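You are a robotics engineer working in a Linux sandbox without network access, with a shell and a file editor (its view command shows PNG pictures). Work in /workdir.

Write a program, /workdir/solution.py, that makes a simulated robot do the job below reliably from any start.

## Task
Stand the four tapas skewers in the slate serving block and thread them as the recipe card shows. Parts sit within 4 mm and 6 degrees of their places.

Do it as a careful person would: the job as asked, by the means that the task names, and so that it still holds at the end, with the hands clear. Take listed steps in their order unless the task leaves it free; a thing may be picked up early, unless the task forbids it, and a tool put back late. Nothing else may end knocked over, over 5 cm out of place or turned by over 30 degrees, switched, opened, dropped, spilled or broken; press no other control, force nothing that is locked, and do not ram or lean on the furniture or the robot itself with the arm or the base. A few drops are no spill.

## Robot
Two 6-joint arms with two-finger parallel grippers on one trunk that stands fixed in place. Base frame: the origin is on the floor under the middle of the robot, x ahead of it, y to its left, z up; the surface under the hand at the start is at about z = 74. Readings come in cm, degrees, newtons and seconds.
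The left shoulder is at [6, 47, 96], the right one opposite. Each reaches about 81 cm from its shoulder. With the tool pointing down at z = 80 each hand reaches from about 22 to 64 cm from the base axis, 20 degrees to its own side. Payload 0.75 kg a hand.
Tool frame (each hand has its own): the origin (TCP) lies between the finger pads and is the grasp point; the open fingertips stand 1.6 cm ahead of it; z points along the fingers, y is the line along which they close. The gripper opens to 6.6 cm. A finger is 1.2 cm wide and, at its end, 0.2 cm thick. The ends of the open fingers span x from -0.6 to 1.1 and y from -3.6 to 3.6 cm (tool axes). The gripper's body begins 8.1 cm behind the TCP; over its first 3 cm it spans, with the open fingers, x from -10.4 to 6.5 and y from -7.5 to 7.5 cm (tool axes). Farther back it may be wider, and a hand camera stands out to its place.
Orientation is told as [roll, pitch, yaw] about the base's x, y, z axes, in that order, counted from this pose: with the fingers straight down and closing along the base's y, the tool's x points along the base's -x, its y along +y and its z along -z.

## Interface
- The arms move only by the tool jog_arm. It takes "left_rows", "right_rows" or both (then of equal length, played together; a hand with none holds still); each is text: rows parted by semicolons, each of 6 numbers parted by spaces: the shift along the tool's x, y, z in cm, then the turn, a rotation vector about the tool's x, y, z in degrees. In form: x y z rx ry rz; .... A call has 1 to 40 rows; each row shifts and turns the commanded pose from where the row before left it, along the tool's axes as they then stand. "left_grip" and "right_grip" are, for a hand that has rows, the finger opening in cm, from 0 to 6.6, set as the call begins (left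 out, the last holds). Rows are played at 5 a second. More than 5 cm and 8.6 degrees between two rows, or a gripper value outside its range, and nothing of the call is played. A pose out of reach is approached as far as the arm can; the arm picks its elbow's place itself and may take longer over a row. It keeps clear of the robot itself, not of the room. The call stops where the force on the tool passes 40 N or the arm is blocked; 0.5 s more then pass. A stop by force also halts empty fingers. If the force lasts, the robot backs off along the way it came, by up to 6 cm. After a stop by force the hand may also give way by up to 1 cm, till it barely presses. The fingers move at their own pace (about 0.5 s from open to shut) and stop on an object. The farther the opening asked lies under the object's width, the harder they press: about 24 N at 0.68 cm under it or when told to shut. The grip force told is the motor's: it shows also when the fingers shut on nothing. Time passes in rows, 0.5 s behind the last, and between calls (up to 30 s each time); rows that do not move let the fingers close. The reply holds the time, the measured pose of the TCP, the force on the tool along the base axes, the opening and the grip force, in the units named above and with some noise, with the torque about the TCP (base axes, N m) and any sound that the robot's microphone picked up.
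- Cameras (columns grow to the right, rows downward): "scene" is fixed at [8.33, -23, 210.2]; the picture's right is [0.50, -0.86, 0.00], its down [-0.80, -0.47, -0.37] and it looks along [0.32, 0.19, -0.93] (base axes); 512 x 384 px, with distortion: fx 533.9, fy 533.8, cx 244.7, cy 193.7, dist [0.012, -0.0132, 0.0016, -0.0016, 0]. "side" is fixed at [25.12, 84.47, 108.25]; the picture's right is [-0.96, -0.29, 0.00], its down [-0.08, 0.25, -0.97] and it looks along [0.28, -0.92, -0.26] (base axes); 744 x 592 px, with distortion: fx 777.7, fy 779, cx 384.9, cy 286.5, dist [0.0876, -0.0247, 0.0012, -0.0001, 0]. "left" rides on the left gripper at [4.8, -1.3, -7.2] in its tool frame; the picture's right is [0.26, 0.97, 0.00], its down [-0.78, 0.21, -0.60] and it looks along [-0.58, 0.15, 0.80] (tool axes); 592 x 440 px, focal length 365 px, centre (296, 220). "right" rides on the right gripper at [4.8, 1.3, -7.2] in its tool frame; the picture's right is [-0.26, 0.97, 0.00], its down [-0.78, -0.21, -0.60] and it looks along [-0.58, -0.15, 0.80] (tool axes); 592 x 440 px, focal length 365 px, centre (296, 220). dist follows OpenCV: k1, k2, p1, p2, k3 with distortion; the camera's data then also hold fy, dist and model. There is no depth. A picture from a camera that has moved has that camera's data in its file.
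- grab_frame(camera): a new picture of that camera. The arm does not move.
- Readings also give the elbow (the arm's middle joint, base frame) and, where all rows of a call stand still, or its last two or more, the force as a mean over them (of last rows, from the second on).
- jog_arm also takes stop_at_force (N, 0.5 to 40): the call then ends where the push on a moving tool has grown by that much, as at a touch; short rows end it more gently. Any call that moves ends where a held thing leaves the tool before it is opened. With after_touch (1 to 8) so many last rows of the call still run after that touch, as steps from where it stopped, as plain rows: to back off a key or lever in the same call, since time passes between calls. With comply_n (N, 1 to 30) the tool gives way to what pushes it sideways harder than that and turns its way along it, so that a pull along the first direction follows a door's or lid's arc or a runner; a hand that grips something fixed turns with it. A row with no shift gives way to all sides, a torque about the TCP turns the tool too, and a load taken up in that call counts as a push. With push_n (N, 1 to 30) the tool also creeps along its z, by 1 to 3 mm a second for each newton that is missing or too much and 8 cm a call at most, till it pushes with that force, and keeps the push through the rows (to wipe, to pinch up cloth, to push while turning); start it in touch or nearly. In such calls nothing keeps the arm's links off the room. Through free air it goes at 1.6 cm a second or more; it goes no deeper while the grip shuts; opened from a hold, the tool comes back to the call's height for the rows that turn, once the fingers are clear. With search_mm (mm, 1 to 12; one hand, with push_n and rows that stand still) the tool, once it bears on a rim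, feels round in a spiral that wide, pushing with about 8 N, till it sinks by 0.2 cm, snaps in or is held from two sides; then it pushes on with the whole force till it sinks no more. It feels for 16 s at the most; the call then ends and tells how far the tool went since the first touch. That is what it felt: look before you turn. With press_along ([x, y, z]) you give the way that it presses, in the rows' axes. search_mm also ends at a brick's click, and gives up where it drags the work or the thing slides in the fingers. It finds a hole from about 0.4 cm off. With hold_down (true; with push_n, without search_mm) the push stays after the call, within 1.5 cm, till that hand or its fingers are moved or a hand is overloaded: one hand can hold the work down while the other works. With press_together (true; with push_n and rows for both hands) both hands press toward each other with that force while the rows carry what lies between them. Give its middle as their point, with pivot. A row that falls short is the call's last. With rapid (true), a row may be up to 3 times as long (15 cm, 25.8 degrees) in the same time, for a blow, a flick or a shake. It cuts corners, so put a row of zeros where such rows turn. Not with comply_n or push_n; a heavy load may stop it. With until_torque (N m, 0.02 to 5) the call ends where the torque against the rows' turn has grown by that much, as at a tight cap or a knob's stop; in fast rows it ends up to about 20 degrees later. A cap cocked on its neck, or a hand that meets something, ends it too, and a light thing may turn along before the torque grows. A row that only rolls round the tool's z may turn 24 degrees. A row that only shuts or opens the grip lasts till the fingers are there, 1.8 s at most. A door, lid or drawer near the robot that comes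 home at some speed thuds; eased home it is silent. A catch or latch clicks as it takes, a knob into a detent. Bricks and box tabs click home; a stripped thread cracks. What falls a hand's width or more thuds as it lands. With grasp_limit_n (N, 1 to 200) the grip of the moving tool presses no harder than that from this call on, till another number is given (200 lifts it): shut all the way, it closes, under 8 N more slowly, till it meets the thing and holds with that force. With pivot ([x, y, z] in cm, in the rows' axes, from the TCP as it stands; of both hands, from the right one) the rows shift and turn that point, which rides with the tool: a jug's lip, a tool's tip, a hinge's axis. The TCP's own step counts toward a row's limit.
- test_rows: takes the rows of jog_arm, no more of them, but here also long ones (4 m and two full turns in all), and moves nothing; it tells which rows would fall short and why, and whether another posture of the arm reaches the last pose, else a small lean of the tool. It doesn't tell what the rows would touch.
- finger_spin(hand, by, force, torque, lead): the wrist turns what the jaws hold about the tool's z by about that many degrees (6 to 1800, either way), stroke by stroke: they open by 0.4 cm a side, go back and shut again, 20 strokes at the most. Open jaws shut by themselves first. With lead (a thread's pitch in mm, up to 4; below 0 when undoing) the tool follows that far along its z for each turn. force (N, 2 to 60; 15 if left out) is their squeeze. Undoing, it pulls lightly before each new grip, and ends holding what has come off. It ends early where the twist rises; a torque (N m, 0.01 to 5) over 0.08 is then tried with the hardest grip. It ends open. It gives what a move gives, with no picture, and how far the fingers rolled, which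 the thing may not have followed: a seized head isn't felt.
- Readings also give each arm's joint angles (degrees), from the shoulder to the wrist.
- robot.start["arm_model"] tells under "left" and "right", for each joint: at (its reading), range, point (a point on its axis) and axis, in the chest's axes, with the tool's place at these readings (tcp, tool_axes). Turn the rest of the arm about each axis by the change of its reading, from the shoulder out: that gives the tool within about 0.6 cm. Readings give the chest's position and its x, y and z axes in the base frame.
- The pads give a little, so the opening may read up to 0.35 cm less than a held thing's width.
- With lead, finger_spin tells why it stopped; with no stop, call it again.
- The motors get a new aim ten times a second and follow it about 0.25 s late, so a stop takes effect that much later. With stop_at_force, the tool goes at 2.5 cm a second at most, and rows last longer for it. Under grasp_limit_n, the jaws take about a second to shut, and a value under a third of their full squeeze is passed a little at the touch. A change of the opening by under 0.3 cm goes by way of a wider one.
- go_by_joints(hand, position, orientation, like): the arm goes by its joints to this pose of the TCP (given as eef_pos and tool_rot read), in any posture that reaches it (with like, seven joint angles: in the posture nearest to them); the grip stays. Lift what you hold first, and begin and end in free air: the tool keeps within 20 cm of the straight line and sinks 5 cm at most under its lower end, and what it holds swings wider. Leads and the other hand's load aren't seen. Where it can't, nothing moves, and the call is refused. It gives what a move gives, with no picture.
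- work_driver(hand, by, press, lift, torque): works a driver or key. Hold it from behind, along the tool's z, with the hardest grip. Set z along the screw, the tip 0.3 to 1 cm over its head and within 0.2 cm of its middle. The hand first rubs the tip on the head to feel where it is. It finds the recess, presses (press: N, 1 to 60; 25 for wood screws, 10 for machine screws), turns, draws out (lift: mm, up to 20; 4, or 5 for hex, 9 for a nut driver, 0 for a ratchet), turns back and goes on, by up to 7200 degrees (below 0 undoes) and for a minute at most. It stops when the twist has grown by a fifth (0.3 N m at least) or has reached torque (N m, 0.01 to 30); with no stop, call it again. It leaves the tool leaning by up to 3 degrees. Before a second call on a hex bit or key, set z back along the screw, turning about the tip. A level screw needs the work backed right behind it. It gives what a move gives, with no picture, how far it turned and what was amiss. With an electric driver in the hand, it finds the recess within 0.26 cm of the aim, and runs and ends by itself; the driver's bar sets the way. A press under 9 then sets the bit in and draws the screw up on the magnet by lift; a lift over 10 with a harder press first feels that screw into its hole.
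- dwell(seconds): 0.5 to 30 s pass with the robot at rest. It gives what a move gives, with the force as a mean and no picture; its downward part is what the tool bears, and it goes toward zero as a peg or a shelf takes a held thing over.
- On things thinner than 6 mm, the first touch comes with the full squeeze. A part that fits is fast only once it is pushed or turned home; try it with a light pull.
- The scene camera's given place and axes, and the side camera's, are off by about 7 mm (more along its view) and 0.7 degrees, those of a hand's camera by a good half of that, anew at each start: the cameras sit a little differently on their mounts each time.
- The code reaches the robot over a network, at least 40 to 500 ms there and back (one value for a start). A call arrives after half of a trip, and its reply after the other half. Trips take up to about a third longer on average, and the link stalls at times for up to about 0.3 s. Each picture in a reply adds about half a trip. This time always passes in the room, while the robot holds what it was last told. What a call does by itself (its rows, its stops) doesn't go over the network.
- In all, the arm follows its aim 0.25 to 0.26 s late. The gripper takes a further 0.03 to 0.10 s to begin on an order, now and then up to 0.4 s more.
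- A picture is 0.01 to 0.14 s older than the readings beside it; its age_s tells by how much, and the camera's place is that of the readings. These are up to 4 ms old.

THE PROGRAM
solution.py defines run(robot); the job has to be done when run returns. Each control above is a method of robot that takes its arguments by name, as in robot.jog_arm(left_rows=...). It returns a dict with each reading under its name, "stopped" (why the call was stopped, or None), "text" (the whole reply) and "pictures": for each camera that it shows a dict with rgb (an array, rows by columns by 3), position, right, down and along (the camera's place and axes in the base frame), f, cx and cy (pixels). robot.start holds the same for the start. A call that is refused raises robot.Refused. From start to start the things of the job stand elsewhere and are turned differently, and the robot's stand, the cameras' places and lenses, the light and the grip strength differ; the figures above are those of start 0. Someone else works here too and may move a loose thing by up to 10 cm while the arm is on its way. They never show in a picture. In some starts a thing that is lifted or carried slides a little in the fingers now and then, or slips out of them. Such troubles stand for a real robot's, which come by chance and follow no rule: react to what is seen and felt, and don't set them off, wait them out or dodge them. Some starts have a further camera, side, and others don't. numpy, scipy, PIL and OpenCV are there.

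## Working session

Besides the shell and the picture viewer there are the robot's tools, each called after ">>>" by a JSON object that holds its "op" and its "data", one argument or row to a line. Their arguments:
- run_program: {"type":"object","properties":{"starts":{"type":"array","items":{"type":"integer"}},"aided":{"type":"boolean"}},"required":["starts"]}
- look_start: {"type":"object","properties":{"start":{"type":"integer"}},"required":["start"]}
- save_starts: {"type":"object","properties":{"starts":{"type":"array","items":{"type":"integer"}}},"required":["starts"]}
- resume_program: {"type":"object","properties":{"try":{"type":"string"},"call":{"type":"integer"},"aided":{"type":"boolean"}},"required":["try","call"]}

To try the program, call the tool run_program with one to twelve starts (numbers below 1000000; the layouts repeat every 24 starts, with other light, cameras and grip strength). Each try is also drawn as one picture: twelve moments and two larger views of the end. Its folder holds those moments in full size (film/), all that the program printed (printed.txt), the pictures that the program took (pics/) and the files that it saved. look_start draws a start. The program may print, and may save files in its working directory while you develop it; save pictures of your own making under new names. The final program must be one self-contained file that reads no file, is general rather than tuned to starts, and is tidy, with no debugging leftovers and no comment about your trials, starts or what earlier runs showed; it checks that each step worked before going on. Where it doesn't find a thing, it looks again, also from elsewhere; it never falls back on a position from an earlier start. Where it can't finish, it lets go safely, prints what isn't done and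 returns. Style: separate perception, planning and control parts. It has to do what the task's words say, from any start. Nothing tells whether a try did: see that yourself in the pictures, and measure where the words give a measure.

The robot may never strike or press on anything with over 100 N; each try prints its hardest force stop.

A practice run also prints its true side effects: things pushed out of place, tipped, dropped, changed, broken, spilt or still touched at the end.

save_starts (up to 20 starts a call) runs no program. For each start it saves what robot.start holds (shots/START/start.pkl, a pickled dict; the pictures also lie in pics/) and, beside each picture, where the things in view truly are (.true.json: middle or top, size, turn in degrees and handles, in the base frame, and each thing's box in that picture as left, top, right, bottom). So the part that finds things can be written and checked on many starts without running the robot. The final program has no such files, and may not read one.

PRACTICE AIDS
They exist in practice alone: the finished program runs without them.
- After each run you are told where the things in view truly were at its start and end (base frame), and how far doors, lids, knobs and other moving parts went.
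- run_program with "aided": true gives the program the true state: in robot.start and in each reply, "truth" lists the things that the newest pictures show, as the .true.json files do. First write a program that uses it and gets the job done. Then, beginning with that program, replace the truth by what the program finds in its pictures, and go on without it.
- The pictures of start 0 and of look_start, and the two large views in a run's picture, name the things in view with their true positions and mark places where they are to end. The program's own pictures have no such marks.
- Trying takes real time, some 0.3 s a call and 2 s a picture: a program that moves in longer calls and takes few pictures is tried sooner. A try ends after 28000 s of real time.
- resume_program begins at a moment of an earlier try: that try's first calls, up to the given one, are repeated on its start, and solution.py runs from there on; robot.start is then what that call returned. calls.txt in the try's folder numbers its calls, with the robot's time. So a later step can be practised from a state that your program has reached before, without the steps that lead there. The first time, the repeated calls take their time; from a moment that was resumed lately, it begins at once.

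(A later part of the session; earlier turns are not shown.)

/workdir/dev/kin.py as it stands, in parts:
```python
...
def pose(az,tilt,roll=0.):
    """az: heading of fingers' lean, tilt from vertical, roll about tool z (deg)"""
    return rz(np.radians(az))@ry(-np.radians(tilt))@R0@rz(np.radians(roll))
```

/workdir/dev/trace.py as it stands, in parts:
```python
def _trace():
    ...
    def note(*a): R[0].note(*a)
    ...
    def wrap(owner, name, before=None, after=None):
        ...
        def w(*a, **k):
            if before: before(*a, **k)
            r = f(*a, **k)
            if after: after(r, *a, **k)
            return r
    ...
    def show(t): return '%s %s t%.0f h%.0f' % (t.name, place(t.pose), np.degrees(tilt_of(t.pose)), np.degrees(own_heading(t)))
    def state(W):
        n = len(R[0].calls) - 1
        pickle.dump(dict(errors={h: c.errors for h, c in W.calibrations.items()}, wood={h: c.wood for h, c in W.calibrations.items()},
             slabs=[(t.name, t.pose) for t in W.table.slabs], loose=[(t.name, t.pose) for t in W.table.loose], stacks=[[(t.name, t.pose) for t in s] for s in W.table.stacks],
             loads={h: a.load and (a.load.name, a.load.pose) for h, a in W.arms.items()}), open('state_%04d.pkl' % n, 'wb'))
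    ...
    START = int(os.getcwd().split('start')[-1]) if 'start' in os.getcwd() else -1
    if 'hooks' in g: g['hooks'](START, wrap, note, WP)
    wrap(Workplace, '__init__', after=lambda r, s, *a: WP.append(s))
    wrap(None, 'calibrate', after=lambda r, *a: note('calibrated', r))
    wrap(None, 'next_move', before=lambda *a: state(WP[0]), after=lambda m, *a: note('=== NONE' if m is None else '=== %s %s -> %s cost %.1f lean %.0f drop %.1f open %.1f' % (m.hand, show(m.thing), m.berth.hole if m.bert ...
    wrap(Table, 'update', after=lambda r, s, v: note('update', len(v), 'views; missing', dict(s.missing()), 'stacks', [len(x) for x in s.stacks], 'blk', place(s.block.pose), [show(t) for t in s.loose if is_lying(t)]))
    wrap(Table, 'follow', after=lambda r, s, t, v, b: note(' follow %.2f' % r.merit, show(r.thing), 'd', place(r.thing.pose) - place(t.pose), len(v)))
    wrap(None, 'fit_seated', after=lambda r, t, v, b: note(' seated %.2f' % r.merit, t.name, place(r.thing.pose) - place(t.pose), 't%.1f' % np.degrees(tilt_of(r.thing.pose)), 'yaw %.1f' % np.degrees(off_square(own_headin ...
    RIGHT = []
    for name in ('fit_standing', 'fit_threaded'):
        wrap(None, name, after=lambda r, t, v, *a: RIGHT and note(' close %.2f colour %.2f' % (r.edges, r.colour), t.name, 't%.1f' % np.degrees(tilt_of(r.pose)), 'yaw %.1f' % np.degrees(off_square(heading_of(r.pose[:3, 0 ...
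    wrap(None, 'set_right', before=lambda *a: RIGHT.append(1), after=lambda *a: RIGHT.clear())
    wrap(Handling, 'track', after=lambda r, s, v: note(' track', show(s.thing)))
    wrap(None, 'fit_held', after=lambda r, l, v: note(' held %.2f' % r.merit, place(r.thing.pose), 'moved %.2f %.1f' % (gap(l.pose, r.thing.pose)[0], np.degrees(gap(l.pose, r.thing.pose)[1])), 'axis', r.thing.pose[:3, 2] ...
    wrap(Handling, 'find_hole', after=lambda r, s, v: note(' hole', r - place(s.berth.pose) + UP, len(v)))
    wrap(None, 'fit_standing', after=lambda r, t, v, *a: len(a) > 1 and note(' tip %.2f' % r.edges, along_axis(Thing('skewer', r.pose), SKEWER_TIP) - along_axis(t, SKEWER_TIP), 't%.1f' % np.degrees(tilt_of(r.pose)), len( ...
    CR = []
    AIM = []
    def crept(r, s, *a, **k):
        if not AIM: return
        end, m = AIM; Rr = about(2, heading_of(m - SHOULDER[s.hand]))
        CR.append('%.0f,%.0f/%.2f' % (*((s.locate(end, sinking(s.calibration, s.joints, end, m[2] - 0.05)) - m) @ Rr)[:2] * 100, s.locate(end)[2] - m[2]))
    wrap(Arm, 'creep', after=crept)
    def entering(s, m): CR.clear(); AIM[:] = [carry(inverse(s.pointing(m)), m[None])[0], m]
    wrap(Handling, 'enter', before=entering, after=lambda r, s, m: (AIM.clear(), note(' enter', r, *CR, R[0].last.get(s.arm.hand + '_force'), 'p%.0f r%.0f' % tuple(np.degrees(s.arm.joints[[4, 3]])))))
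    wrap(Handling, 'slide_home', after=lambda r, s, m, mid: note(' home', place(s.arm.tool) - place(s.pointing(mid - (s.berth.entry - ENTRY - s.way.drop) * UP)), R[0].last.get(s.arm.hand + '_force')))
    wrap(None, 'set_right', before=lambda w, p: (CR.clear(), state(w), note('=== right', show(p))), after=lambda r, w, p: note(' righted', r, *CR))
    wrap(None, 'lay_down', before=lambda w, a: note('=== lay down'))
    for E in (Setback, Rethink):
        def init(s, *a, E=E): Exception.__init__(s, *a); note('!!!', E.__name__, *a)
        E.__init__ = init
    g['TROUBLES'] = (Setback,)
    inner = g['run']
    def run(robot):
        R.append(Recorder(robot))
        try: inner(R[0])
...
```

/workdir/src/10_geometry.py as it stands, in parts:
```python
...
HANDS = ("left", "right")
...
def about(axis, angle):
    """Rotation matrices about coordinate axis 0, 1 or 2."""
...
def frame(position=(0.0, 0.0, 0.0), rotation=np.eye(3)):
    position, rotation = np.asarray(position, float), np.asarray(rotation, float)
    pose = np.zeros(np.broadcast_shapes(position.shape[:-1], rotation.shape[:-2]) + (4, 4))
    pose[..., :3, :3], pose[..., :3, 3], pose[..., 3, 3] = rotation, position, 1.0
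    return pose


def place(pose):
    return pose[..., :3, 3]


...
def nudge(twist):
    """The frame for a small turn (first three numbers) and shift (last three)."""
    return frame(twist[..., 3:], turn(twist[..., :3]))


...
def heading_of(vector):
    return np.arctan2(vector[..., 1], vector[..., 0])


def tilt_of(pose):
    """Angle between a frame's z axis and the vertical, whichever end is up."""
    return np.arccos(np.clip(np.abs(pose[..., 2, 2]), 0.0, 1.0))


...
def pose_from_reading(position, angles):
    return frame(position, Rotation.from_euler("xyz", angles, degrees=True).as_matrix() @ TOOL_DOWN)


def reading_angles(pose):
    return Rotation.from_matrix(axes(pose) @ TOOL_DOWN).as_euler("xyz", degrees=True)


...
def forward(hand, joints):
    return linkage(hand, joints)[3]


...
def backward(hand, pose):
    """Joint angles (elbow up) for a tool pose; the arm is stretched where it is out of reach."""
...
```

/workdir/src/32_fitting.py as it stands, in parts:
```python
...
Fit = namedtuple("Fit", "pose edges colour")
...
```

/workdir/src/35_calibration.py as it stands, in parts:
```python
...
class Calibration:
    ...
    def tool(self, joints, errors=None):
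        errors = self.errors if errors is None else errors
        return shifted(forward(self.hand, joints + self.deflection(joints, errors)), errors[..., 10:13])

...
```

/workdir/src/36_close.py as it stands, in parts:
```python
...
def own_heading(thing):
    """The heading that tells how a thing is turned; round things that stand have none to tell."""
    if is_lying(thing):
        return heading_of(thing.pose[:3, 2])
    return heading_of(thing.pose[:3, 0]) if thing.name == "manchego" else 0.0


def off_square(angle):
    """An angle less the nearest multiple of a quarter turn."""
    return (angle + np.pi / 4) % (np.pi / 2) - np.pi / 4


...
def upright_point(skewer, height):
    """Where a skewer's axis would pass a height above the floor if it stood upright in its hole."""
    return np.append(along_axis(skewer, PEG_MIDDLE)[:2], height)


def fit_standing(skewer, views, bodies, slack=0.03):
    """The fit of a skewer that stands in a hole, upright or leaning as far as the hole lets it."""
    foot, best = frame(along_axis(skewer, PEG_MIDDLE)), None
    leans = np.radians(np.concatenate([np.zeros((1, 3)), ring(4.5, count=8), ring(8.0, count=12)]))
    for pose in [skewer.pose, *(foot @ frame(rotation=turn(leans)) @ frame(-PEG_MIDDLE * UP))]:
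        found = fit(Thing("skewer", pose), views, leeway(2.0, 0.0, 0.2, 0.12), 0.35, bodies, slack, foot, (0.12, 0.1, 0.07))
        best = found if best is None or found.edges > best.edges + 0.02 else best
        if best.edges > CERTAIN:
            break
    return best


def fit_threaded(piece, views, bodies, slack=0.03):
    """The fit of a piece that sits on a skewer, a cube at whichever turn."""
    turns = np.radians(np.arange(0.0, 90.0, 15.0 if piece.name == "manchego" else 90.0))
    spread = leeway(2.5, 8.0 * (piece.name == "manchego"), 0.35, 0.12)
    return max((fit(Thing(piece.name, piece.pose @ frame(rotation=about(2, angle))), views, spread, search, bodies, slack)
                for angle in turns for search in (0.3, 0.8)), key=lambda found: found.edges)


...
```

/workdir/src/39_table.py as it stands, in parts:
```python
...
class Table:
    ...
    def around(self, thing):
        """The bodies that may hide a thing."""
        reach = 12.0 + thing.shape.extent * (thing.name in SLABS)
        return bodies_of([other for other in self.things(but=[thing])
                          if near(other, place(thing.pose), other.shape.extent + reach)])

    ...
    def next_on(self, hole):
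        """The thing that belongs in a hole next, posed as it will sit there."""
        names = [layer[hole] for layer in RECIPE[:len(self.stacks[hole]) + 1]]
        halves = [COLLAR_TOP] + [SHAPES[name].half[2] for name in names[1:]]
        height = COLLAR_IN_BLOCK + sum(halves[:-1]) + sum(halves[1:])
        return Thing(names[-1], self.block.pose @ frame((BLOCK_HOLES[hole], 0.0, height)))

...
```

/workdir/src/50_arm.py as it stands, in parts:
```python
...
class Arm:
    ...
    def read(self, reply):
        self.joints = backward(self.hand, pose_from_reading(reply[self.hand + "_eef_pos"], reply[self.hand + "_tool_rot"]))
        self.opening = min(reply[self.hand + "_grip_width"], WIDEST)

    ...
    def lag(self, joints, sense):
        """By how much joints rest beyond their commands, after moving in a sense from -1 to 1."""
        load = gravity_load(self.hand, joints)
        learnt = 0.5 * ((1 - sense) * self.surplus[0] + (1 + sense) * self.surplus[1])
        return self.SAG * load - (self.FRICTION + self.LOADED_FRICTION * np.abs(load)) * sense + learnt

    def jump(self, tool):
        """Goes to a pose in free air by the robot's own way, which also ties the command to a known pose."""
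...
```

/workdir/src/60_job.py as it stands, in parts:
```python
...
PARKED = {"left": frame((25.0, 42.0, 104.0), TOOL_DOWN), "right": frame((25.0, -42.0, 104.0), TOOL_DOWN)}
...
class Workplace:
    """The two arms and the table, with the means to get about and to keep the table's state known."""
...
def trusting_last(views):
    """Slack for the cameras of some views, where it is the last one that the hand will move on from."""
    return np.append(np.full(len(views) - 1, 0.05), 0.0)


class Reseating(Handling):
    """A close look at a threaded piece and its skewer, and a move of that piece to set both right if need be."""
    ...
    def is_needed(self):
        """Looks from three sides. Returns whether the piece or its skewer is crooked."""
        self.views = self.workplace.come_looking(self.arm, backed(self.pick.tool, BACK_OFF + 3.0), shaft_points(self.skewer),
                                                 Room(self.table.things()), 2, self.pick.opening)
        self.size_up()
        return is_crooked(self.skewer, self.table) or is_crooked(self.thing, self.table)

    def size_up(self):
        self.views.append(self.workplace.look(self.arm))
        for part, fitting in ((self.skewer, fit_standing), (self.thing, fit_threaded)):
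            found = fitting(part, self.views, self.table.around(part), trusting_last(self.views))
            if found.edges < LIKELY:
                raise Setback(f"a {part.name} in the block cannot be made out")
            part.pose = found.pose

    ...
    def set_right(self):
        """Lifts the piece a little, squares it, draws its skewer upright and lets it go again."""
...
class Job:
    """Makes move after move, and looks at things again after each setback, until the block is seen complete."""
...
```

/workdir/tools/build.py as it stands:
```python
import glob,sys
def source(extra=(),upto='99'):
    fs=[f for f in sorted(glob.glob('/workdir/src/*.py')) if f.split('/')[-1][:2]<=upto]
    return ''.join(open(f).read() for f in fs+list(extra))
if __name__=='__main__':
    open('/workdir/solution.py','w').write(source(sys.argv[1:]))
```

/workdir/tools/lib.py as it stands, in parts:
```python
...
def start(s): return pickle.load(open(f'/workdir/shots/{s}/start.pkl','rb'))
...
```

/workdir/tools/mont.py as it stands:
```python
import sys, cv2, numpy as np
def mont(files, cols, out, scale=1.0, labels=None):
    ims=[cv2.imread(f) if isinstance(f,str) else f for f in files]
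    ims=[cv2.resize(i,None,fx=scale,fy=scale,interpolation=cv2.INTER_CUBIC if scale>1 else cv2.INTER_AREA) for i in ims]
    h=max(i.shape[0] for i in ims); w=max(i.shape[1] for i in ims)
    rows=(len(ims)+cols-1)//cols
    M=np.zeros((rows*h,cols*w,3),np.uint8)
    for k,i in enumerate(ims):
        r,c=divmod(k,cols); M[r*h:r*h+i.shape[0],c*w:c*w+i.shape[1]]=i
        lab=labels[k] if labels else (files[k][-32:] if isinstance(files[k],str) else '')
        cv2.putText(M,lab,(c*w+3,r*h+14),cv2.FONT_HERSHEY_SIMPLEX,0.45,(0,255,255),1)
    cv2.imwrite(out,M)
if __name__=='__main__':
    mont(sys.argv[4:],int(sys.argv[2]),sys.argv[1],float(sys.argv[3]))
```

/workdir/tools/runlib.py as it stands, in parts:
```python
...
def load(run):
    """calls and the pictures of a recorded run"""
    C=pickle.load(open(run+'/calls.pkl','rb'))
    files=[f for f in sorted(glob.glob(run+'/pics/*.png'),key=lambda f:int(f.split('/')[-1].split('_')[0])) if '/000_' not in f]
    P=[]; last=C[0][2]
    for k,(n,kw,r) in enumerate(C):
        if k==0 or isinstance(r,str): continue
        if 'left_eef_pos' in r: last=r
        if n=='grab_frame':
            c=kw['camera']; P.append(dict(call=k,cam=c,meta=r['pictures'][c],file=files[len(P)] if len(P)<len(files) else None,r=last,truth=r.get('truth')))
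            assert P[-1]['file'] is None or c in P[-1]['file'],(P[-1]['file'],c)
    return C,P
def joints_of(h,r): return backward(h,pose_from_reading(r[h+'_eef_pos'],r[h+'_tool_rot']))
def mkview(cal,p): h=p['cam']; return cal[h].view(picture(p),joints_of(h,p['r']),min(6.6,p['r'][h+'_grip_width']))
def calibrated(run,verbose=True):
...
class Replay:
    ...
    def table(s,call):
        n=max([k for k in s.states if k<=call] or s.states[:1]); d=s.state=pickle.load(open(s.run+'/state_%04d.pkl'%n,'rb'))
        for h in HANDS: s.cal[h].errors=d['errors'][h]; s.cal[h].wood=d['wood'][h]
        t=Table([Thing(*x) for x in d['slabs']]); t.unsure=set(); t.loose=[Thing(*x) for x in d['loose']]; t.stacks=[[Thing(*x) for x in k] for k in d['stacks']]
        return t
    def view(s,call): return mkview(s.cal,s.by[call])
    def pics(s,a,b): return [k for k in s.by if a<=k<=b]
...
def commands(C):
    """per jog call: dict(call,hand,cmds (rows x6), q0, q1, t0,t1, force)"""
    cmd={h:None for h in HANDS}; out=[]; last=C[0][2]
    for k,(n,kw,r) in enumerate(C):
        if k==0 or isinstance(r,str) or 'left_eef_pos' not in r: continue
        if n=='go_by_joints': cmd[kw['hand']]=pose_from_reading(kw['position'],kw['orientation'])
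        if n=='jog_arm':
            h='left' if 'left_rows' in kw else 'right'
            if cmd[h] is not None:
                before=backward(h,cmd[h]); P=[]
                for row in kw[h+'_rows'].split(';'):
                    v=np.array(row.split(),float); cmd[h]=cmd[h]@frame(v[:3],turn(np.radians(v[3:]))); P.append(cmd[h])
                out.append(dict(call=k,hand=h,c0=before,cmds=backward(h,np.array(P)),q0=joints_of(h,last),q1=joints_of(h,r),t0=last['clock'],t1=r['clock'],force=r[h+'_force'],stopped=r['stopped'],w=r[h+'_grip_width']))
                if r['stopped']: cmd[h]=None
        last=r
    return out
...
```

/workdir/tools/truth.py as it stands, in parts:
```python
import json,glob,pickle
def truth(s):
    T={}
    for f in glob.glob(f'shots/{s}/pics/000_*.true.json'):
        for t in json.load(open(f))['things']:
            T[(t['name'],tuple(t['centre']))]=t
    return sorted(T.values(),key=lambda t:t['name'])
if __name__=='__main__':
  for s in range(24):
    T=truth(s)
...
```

```bash
cd /workdir; cat > dev/hooks.py <<'E'


COVERED, ONTOP, LEAN = {96005, 96010, 96000}, {96002, 96015, 96012}, {96001, 96008, 96039, 96026}
def hooks(start, wrap, note, WP):
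    g = globals()
    if start in COVERED | ONTOP:
        inner, reseat, on = g['hole_berth'], g['reseating_move'], [True]
        def hole_berth(table, hole, but=None):
            b = inner(table, hole, but)
            if on[0] and table.next_on(hole).name == 'manchego':
                b = b._replace(pose=b.pose @ frame(rotation=about(2, np.radians(8.0 if hole else -8.0))))
            return b
        def reseating_move(*a):
            on[0] = False
            try: return reseat(*a)
            finally: on[0] = True
        g['hole_berth'], g['reseating_move'] = hole_berth, reseating_move
        print('TEST: cubes are put on 8 degrees askew')
    if start in COVERED:
        g['TURNED'] = 1.0
    if start in LEAN:
        done = []
        def spoil(job):
            if done: return
            done.append(1); print('TEST: the skewers are pushed over by 5 degrees')
            keep = g['upright_point']
            for hole, way in ((0, (0, 1, 0)), (1, (-1, 0, 0)), (2, (1, 0, 0)), (3, (0.6, -0.8, 0))):
                g['upright_point'] = lambda s, h: keep(s, h) + 1.0 * np.array(way)
                try:
                    m = reseating_move(job.workplace.calibrations, job.table, hole, job.table.stacks[hole][-1])
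                    if m: r = Reseating(job.workplace, m); r.is_needed(); r.set_right()
                finally: g['upright_point'] = keep
            note('SPOILT')
        wrap(Job, 'finish', before=spoil)
E
python3 - <<'E'
p='/workdir/dev/trace.py'; s=open(p).read()
i=s.index("    RIGHT = []"); j=s.index("    wrap(Handling, 'track',")
s=s[:i]+'''    wrap(Reseating, 'size_up', after=lambda r, s: note(' close', s.thing.name, 'skewer t%.1f' % np.degrees(tilt_of(s.skewer.pose)), 'off', place(s.thing.pose) - upright_point(s.skewer, place(s.thing.pose)[2]), 'yaw %.1f' % np.degrees(off_square(own_heading(s.thing) - heading_of(s.table.block.pose[:3, 0]))) if s.thing.name == 'manchego' else ''))
    wrap(Reseating, 'take_hold', after=lambda r, s: note(' holds', place(r), 'w %.2f' % s.arm.opening))
'''+s[j:]
i=s.index("    wrap(None, 'set_right'"); j=s.index("    wrap(None, 'lay_down'")
s=s[:i]+'''    wrap(None, 'reseating_move', before=lambda *a: state(WP[0]), after=lambda m, c, t, hole, p: note('=== reseat', hole, show(p), m and '%s cost %.1f lean %.0f drop %.1f open %.1f' % (m.hand, m.cost, np.degrees(tilt_of(m.pick.tool)), m.way.drop, m.pick.opening)))
    wrap(Reseating, 'set_right', after=lambda r, s: note(' righted True'))
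'''+s[j:]
open(p,'w').write(s)
E
python3 tools/build.py dev/record.py dev/hooks.py dev/trace.py && ./py -c "import solution; print('ok')"; cat tools/check.py | head -30; grep -n "righting\|handle_of\|POINT_LENGTH\|CROOKED" src/*.py dev/trace.py
```

```text
ok
from runlib import *
H={'skewer':7.5,'chorizo':6.05,'manchego':7.7,'olive':9.9,'gherkin':6.3,'onion':8.15,'tomato':10.3}
for run in sorted(glob.glob('/workdir/runs/%s_*'%sys.argv[1])):
    C=pickle.load(open(run+'/calls.pkl','rb')); T=[c[2]['truth'] for c in C if not isinstance(c[2],str) and c[2].get('truth')]
    last={}
    for tr in T[::-1][:60]:
        for x in tr:
            if not any(k[0]==x['name'] and np.linalg.norm(np.subtract(k[1],x['centre']))<1.5 for k in last) and sum(k[0]==x['name'] for k in last)<(4 if 'skewer' in x['name'] else 1 if 'block' in x['name'] or 'tomato' in x['name'] else 2): last[(x['name'],tuple(x['centre']))]=x
    L=list(last.values()); b=[x for x in L if 'block' in x['name']][0]; d=np.array([np.cos(np.radians(b['yaw'])),np.sin(np.radians(b['yaw'])),0]); d=-d if d[1]>0 else d
    worst=(0,''); wt=(0,''); wy=0
    for x in L:
        n=SHORT[x['name']]
        if n=='block': continue
        hs=[h for h in range(4) if n in [l[h] for l in RECIPE]]
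        e=min(np.linalg.norm(np.array(b['centre'])+d*BLOCK_HOLES[h]+(H[n]-1.7)*UP-x['centre']) for h in hs)
        worst=max(worst,(e,n)); wt=max(wt,(min(x['tilt'],180-x['tilt']),n))
        if n=='manchego': wy=max(wy,abs(np.degrees(off_square(np.radians(x['yaw']-b['yaw'])))))
    F=[np.linalg.norm(c[2][h+'_force']) for c in C if not isinstance(c[2],str) and 'left_force' in c[2] for h in HANDS]
    N=open(run+'/notes.txt').read()
    print(run[14:],len(L),'off %.2f %s'%worst,'tilt %d %s'%wt,'yaw %.0f'%wy,'maxF %.0f'%max(F),'enterF',N.count('enter False'),'setb',N.count('Setback'),'reth',N.count('Rethink'),'righted',N.count('righted True'),N.split('END')[-1].strip())
```

```bash
cd /workdir; cat tools/lib.py | head -20; cat > tools/_b.py <<'E'
from runlib import *
import lib
R=Replay('033_start84008'); T=R.table(696)
# real pictures through the new fits
ks=R.pics(697,702); V=[R.view(k) for k in ks]; print(ks)
for hole in (0,):
    s=T.stacks[hole]
    for p,f in ((s[0],fit_standing),(s[-1],fit_threaded),(s[2],fit_threaded)):
        r=f(p,V,T.around(p),trusting_last(V)); print(p.name,'%.2f'%r.edges,place(r.pose)-place(p.pose),np.degrees(tilt_of(r.pose)))
class Fake:
    class Refused(Exception): pass
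    def __init__(s):
        s.start=dict(R.C[0][2]); s.start['pictures']={h:dict(s.start['pictures'][h],rgb=np.full((440,592,3),128,np.uint8)) for h in HANDS}
        s.P={h:pose_from_reading(s.start[h+'_eef_pos'],s.start[h+'_tool_rot']) for h in HANDS}; s.w={h:6.6 for h in HANDS}
    def reply(s):
        d=dict(stopped=None,text='')
        for h in HANDS:
            P=s.P[h]
            if hasattr(s,'W'): a=s.W.arms[h]; q=backward(h,P); P=forward(h,q+a.lag(q,a.sense)-0.5*((1-a.sense)*a.surplus[0]+(1+a.sense)*a.surplus[1]))
            d[h+'_eef_pos']=place(P); d[h+'_tool_rot']=reading_angles(P); d[h+'_grip_width']=s.w[h]
        return d
    def go_by_joints(s,hand,position,orientation): s.P[hand]=pose_from_reading(position,orientation); return s.reply()
    def jog_arm(s,**k):
        h='left' if 'left_rows' in k else 'right'
        for row in k[h+'_rows'].split(';'):
            v=np.array(row.split(),float); s.P[h]=s.P[h]@nudge(np.r_[np.radians(v[3:]),v[:3]])
        s.w[h]=max(2.0,k.get(h+'_grip',s.w[h])); d=s.reply()
        print('  ',h,place(s.W.calibrations[h].tool(joints_of(h,d))),s.w[h]); return d
    def grab_frame(s,camera): return dict(pictures=s.start['pictures'])
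F=Fake(); W=Workplace(F); F.W=W; W.table=T
for h in HANDS: W.calibrations[h].errors=R.cal[h].errors; W.calibrations[h].wood=R.cal[h].wood; W.arms[h].jump(PARKED[h]); W.arms[h].parked=True
G=Reseating.size_up.__globals__
G['fit_standing']=G['fit_threaded']=lambda p,*a: Fit(p.pose,.9,.5)
J=Job(W)
for p in T.stacks[0][2:]:
    print(p.name,place(p.pose),np.degrees(tilt_of(T.stacks[0][0].pose)),upright_point(T.stacks[0][0],80)); print(J.reseat(0,p))
E
./py tools/_b.py
```

```text
import glob,sys,pickle,json,time,os
sys.path.insert(0,'/workdir/tools')
for _f in sorted(glob.glob('/workdir/src/*.py')): exec(compile(open(_f).read(),_f,'exec'))
from mont import mont
from truth import truth
np.set_printoptions(precision=2,suppress=True,linewidth=200)
def start(s): return pickle.load(open(f'/workdir/shots/{s}/start.pkl','rb'))
def oldrun(run):
    L=pickle.load(open(run+'/log.pkl','rb')); out=[]
    files=[f for f in sorted(glob.glob(run+'/pics/*.png')) if '/000_' not in f]
    for e in L:
        if e['kind']!='pic': continue
        for c,cam in e['r']['cams'].items():
            out.append(dict(cam=c,tag=e['tag'],r=e['r'],file=files[len(out)],meta=cam))
    return out
def picture(p): return dict(p['meta'],rgb=cv2.imread(p['file'])[...,::-1])
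def draw(view,things,img=None,z=1,bodies=()):
    img=cv2.resize(view.rgb[...,::-1],None,fx=z,fy=z,interpolation=cv2.INTER_CUBIC) if img is None else img
    for t in things:
        o=outline(t.shape,t.pose,view,bodies)
[698, 700, 702]
skewer 0.91 [ 0.03  0.09 -0.  ] 4.490426021423263
olive 0.86 [ 0.1  -0.06  0.06] 3.420778465838589
manchego 0.92 [ 0.03 -0.1   0.01] 4.151610970428775
manchego [35.92 -7.75 81.66] 5.3261354094268585 [35.86 -7.36 80.  ]
   right [37.15 -9.27 92.79] 3.67
   right [33.02 -5.44 92.61] 3.67
   right [35.93 -5.55 92.43] 3.67
   right [35.93 -6.67 86.03] 3.67
   right [35.93 -7.02 84.06] 3.67
   right [35.93 -7.28 82.58] 3.67
   right [35.93 -7.28 82.58] 2.0
   right [35.86 -6.9  82.83] 2.0
   right [35.84 -6.66 82.82] 2.0
   right [35.86 -6.89 82.84] 2.0
   right [35.86 -6.89 82.84] 3.0
   right [35.86 -6.89 91.24] 3.0
True
olive [35.9  -7.95 83.9 ] 5.3261354094268585 [35.86 -7.36 80.  ]
   right [30.86 -6.65 95.06] 3.6
   right [ 40.41 -12.44  94.85] 3.6
   right [35.85 -7.65 94.81] 3.6
   right [35.85 -7.65 88.31] 3.6
   right [35.85 -7.66 86.31] 3.6
   right [35.85 -7.66 84.81] 3.6
   right [35.85 -7.66 84.81] 2.0
   right [35.81 -7.07 85.05] 2.0
   right [35.79 -6.83 85.04] 2.0
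   right [35.81 -7.07 85.06] 2.0
   right [35.81 -7.07 85.06] 3.0
   right [35.81 -7.07 91.46] 3.0
True
```

```bash
cd /workdir && ls && wc -l solution.py src/*.py && cat dev/hooks.py && ls runs | tail -15
```

```text
__pycache__
dev
keep
pics
py
runs
shots
solution.py
src
start0
tools
view
  2851 solution.py
   219 src/10_geometry.py
   162 src/20_models.py
   201 src/30_views.py
    95 src/32_fitting.py
   142 src/35_calibration.py
    88 src/36_close.py
   341 src/38_finding.py
   140 src/39_table.py
   139 src/40_room.py
    94 src/42_looks.py
   147 src/45_grasps.py
   220 src/47_plan.py
   167 src/50_arm.py
   560 src/60_job.py
  5566 total


COVERED, ONTOP, LEAN = {96005, 96010, 96000}, {96002, 96015, 96012}, {96001, 96008, 96039, 96026}
def hooks(start, wrap, note, WP):
    g = globals()
    if start in COVERED | ONTOP:
        inner, reseat, on = g['hole_berth'], g['reseating_move'], [True]
        def hole_berth(table, hole, but=None):
            b = inner(table, hole, but)
            if on[0] and table.next_on(hole).name == 'manchego':
                b = b._replace(pose=b.pose @ frame(rotation=about(2, np.radians(8.0 if hole else -8.0))))
            return b
        def reseating_move(*a):
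            on[0] = False
            try: return reseat(*a)
            finally: on[0] = True
        g['hole_berth'], g['reseating_move'] = hole_berth, reseating_move
        print('TEST: cubes are put on 8 degrees askew')
    if start in COVERED:
        g['TURNED'] = 1.0
    if start in LEAN:
        done = []
        def spoil(job):
            if done: return
            done.append(1); print('TEST: the skewers are pushed over by 5 degrees')
            keep = g['upright_point']
            for hole, way in ((0, (0, 1, 0)), (1, (-1, 0, 0)), (2, (1, 0, 0)), (3, (0.6, -0.8, 0))):
                g['upright_point'] = lambda s, h: keep(s, h) + 1.0 * np.array(way)
                try:
                    m = reseating_move(job.workplace.calibrations, job.table, hole, job.table.stacks[hole][-1])
                    if m: r = Reseating(job.workplace, m); r.is_needed(); r.set_right()
                finally: g['upright_point'] = keep
            note('SPOILT')
        wrap(Job, 'finish', before=spoil)
032_start72016
032_start72025
032_start72039
033_start70016
033_start72001
033_start72008
033_start84000
033_start84001
033_start84002
033_start84005
033_start84008
033_start84010
033_start84012
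033_start84015
033_start84025
```

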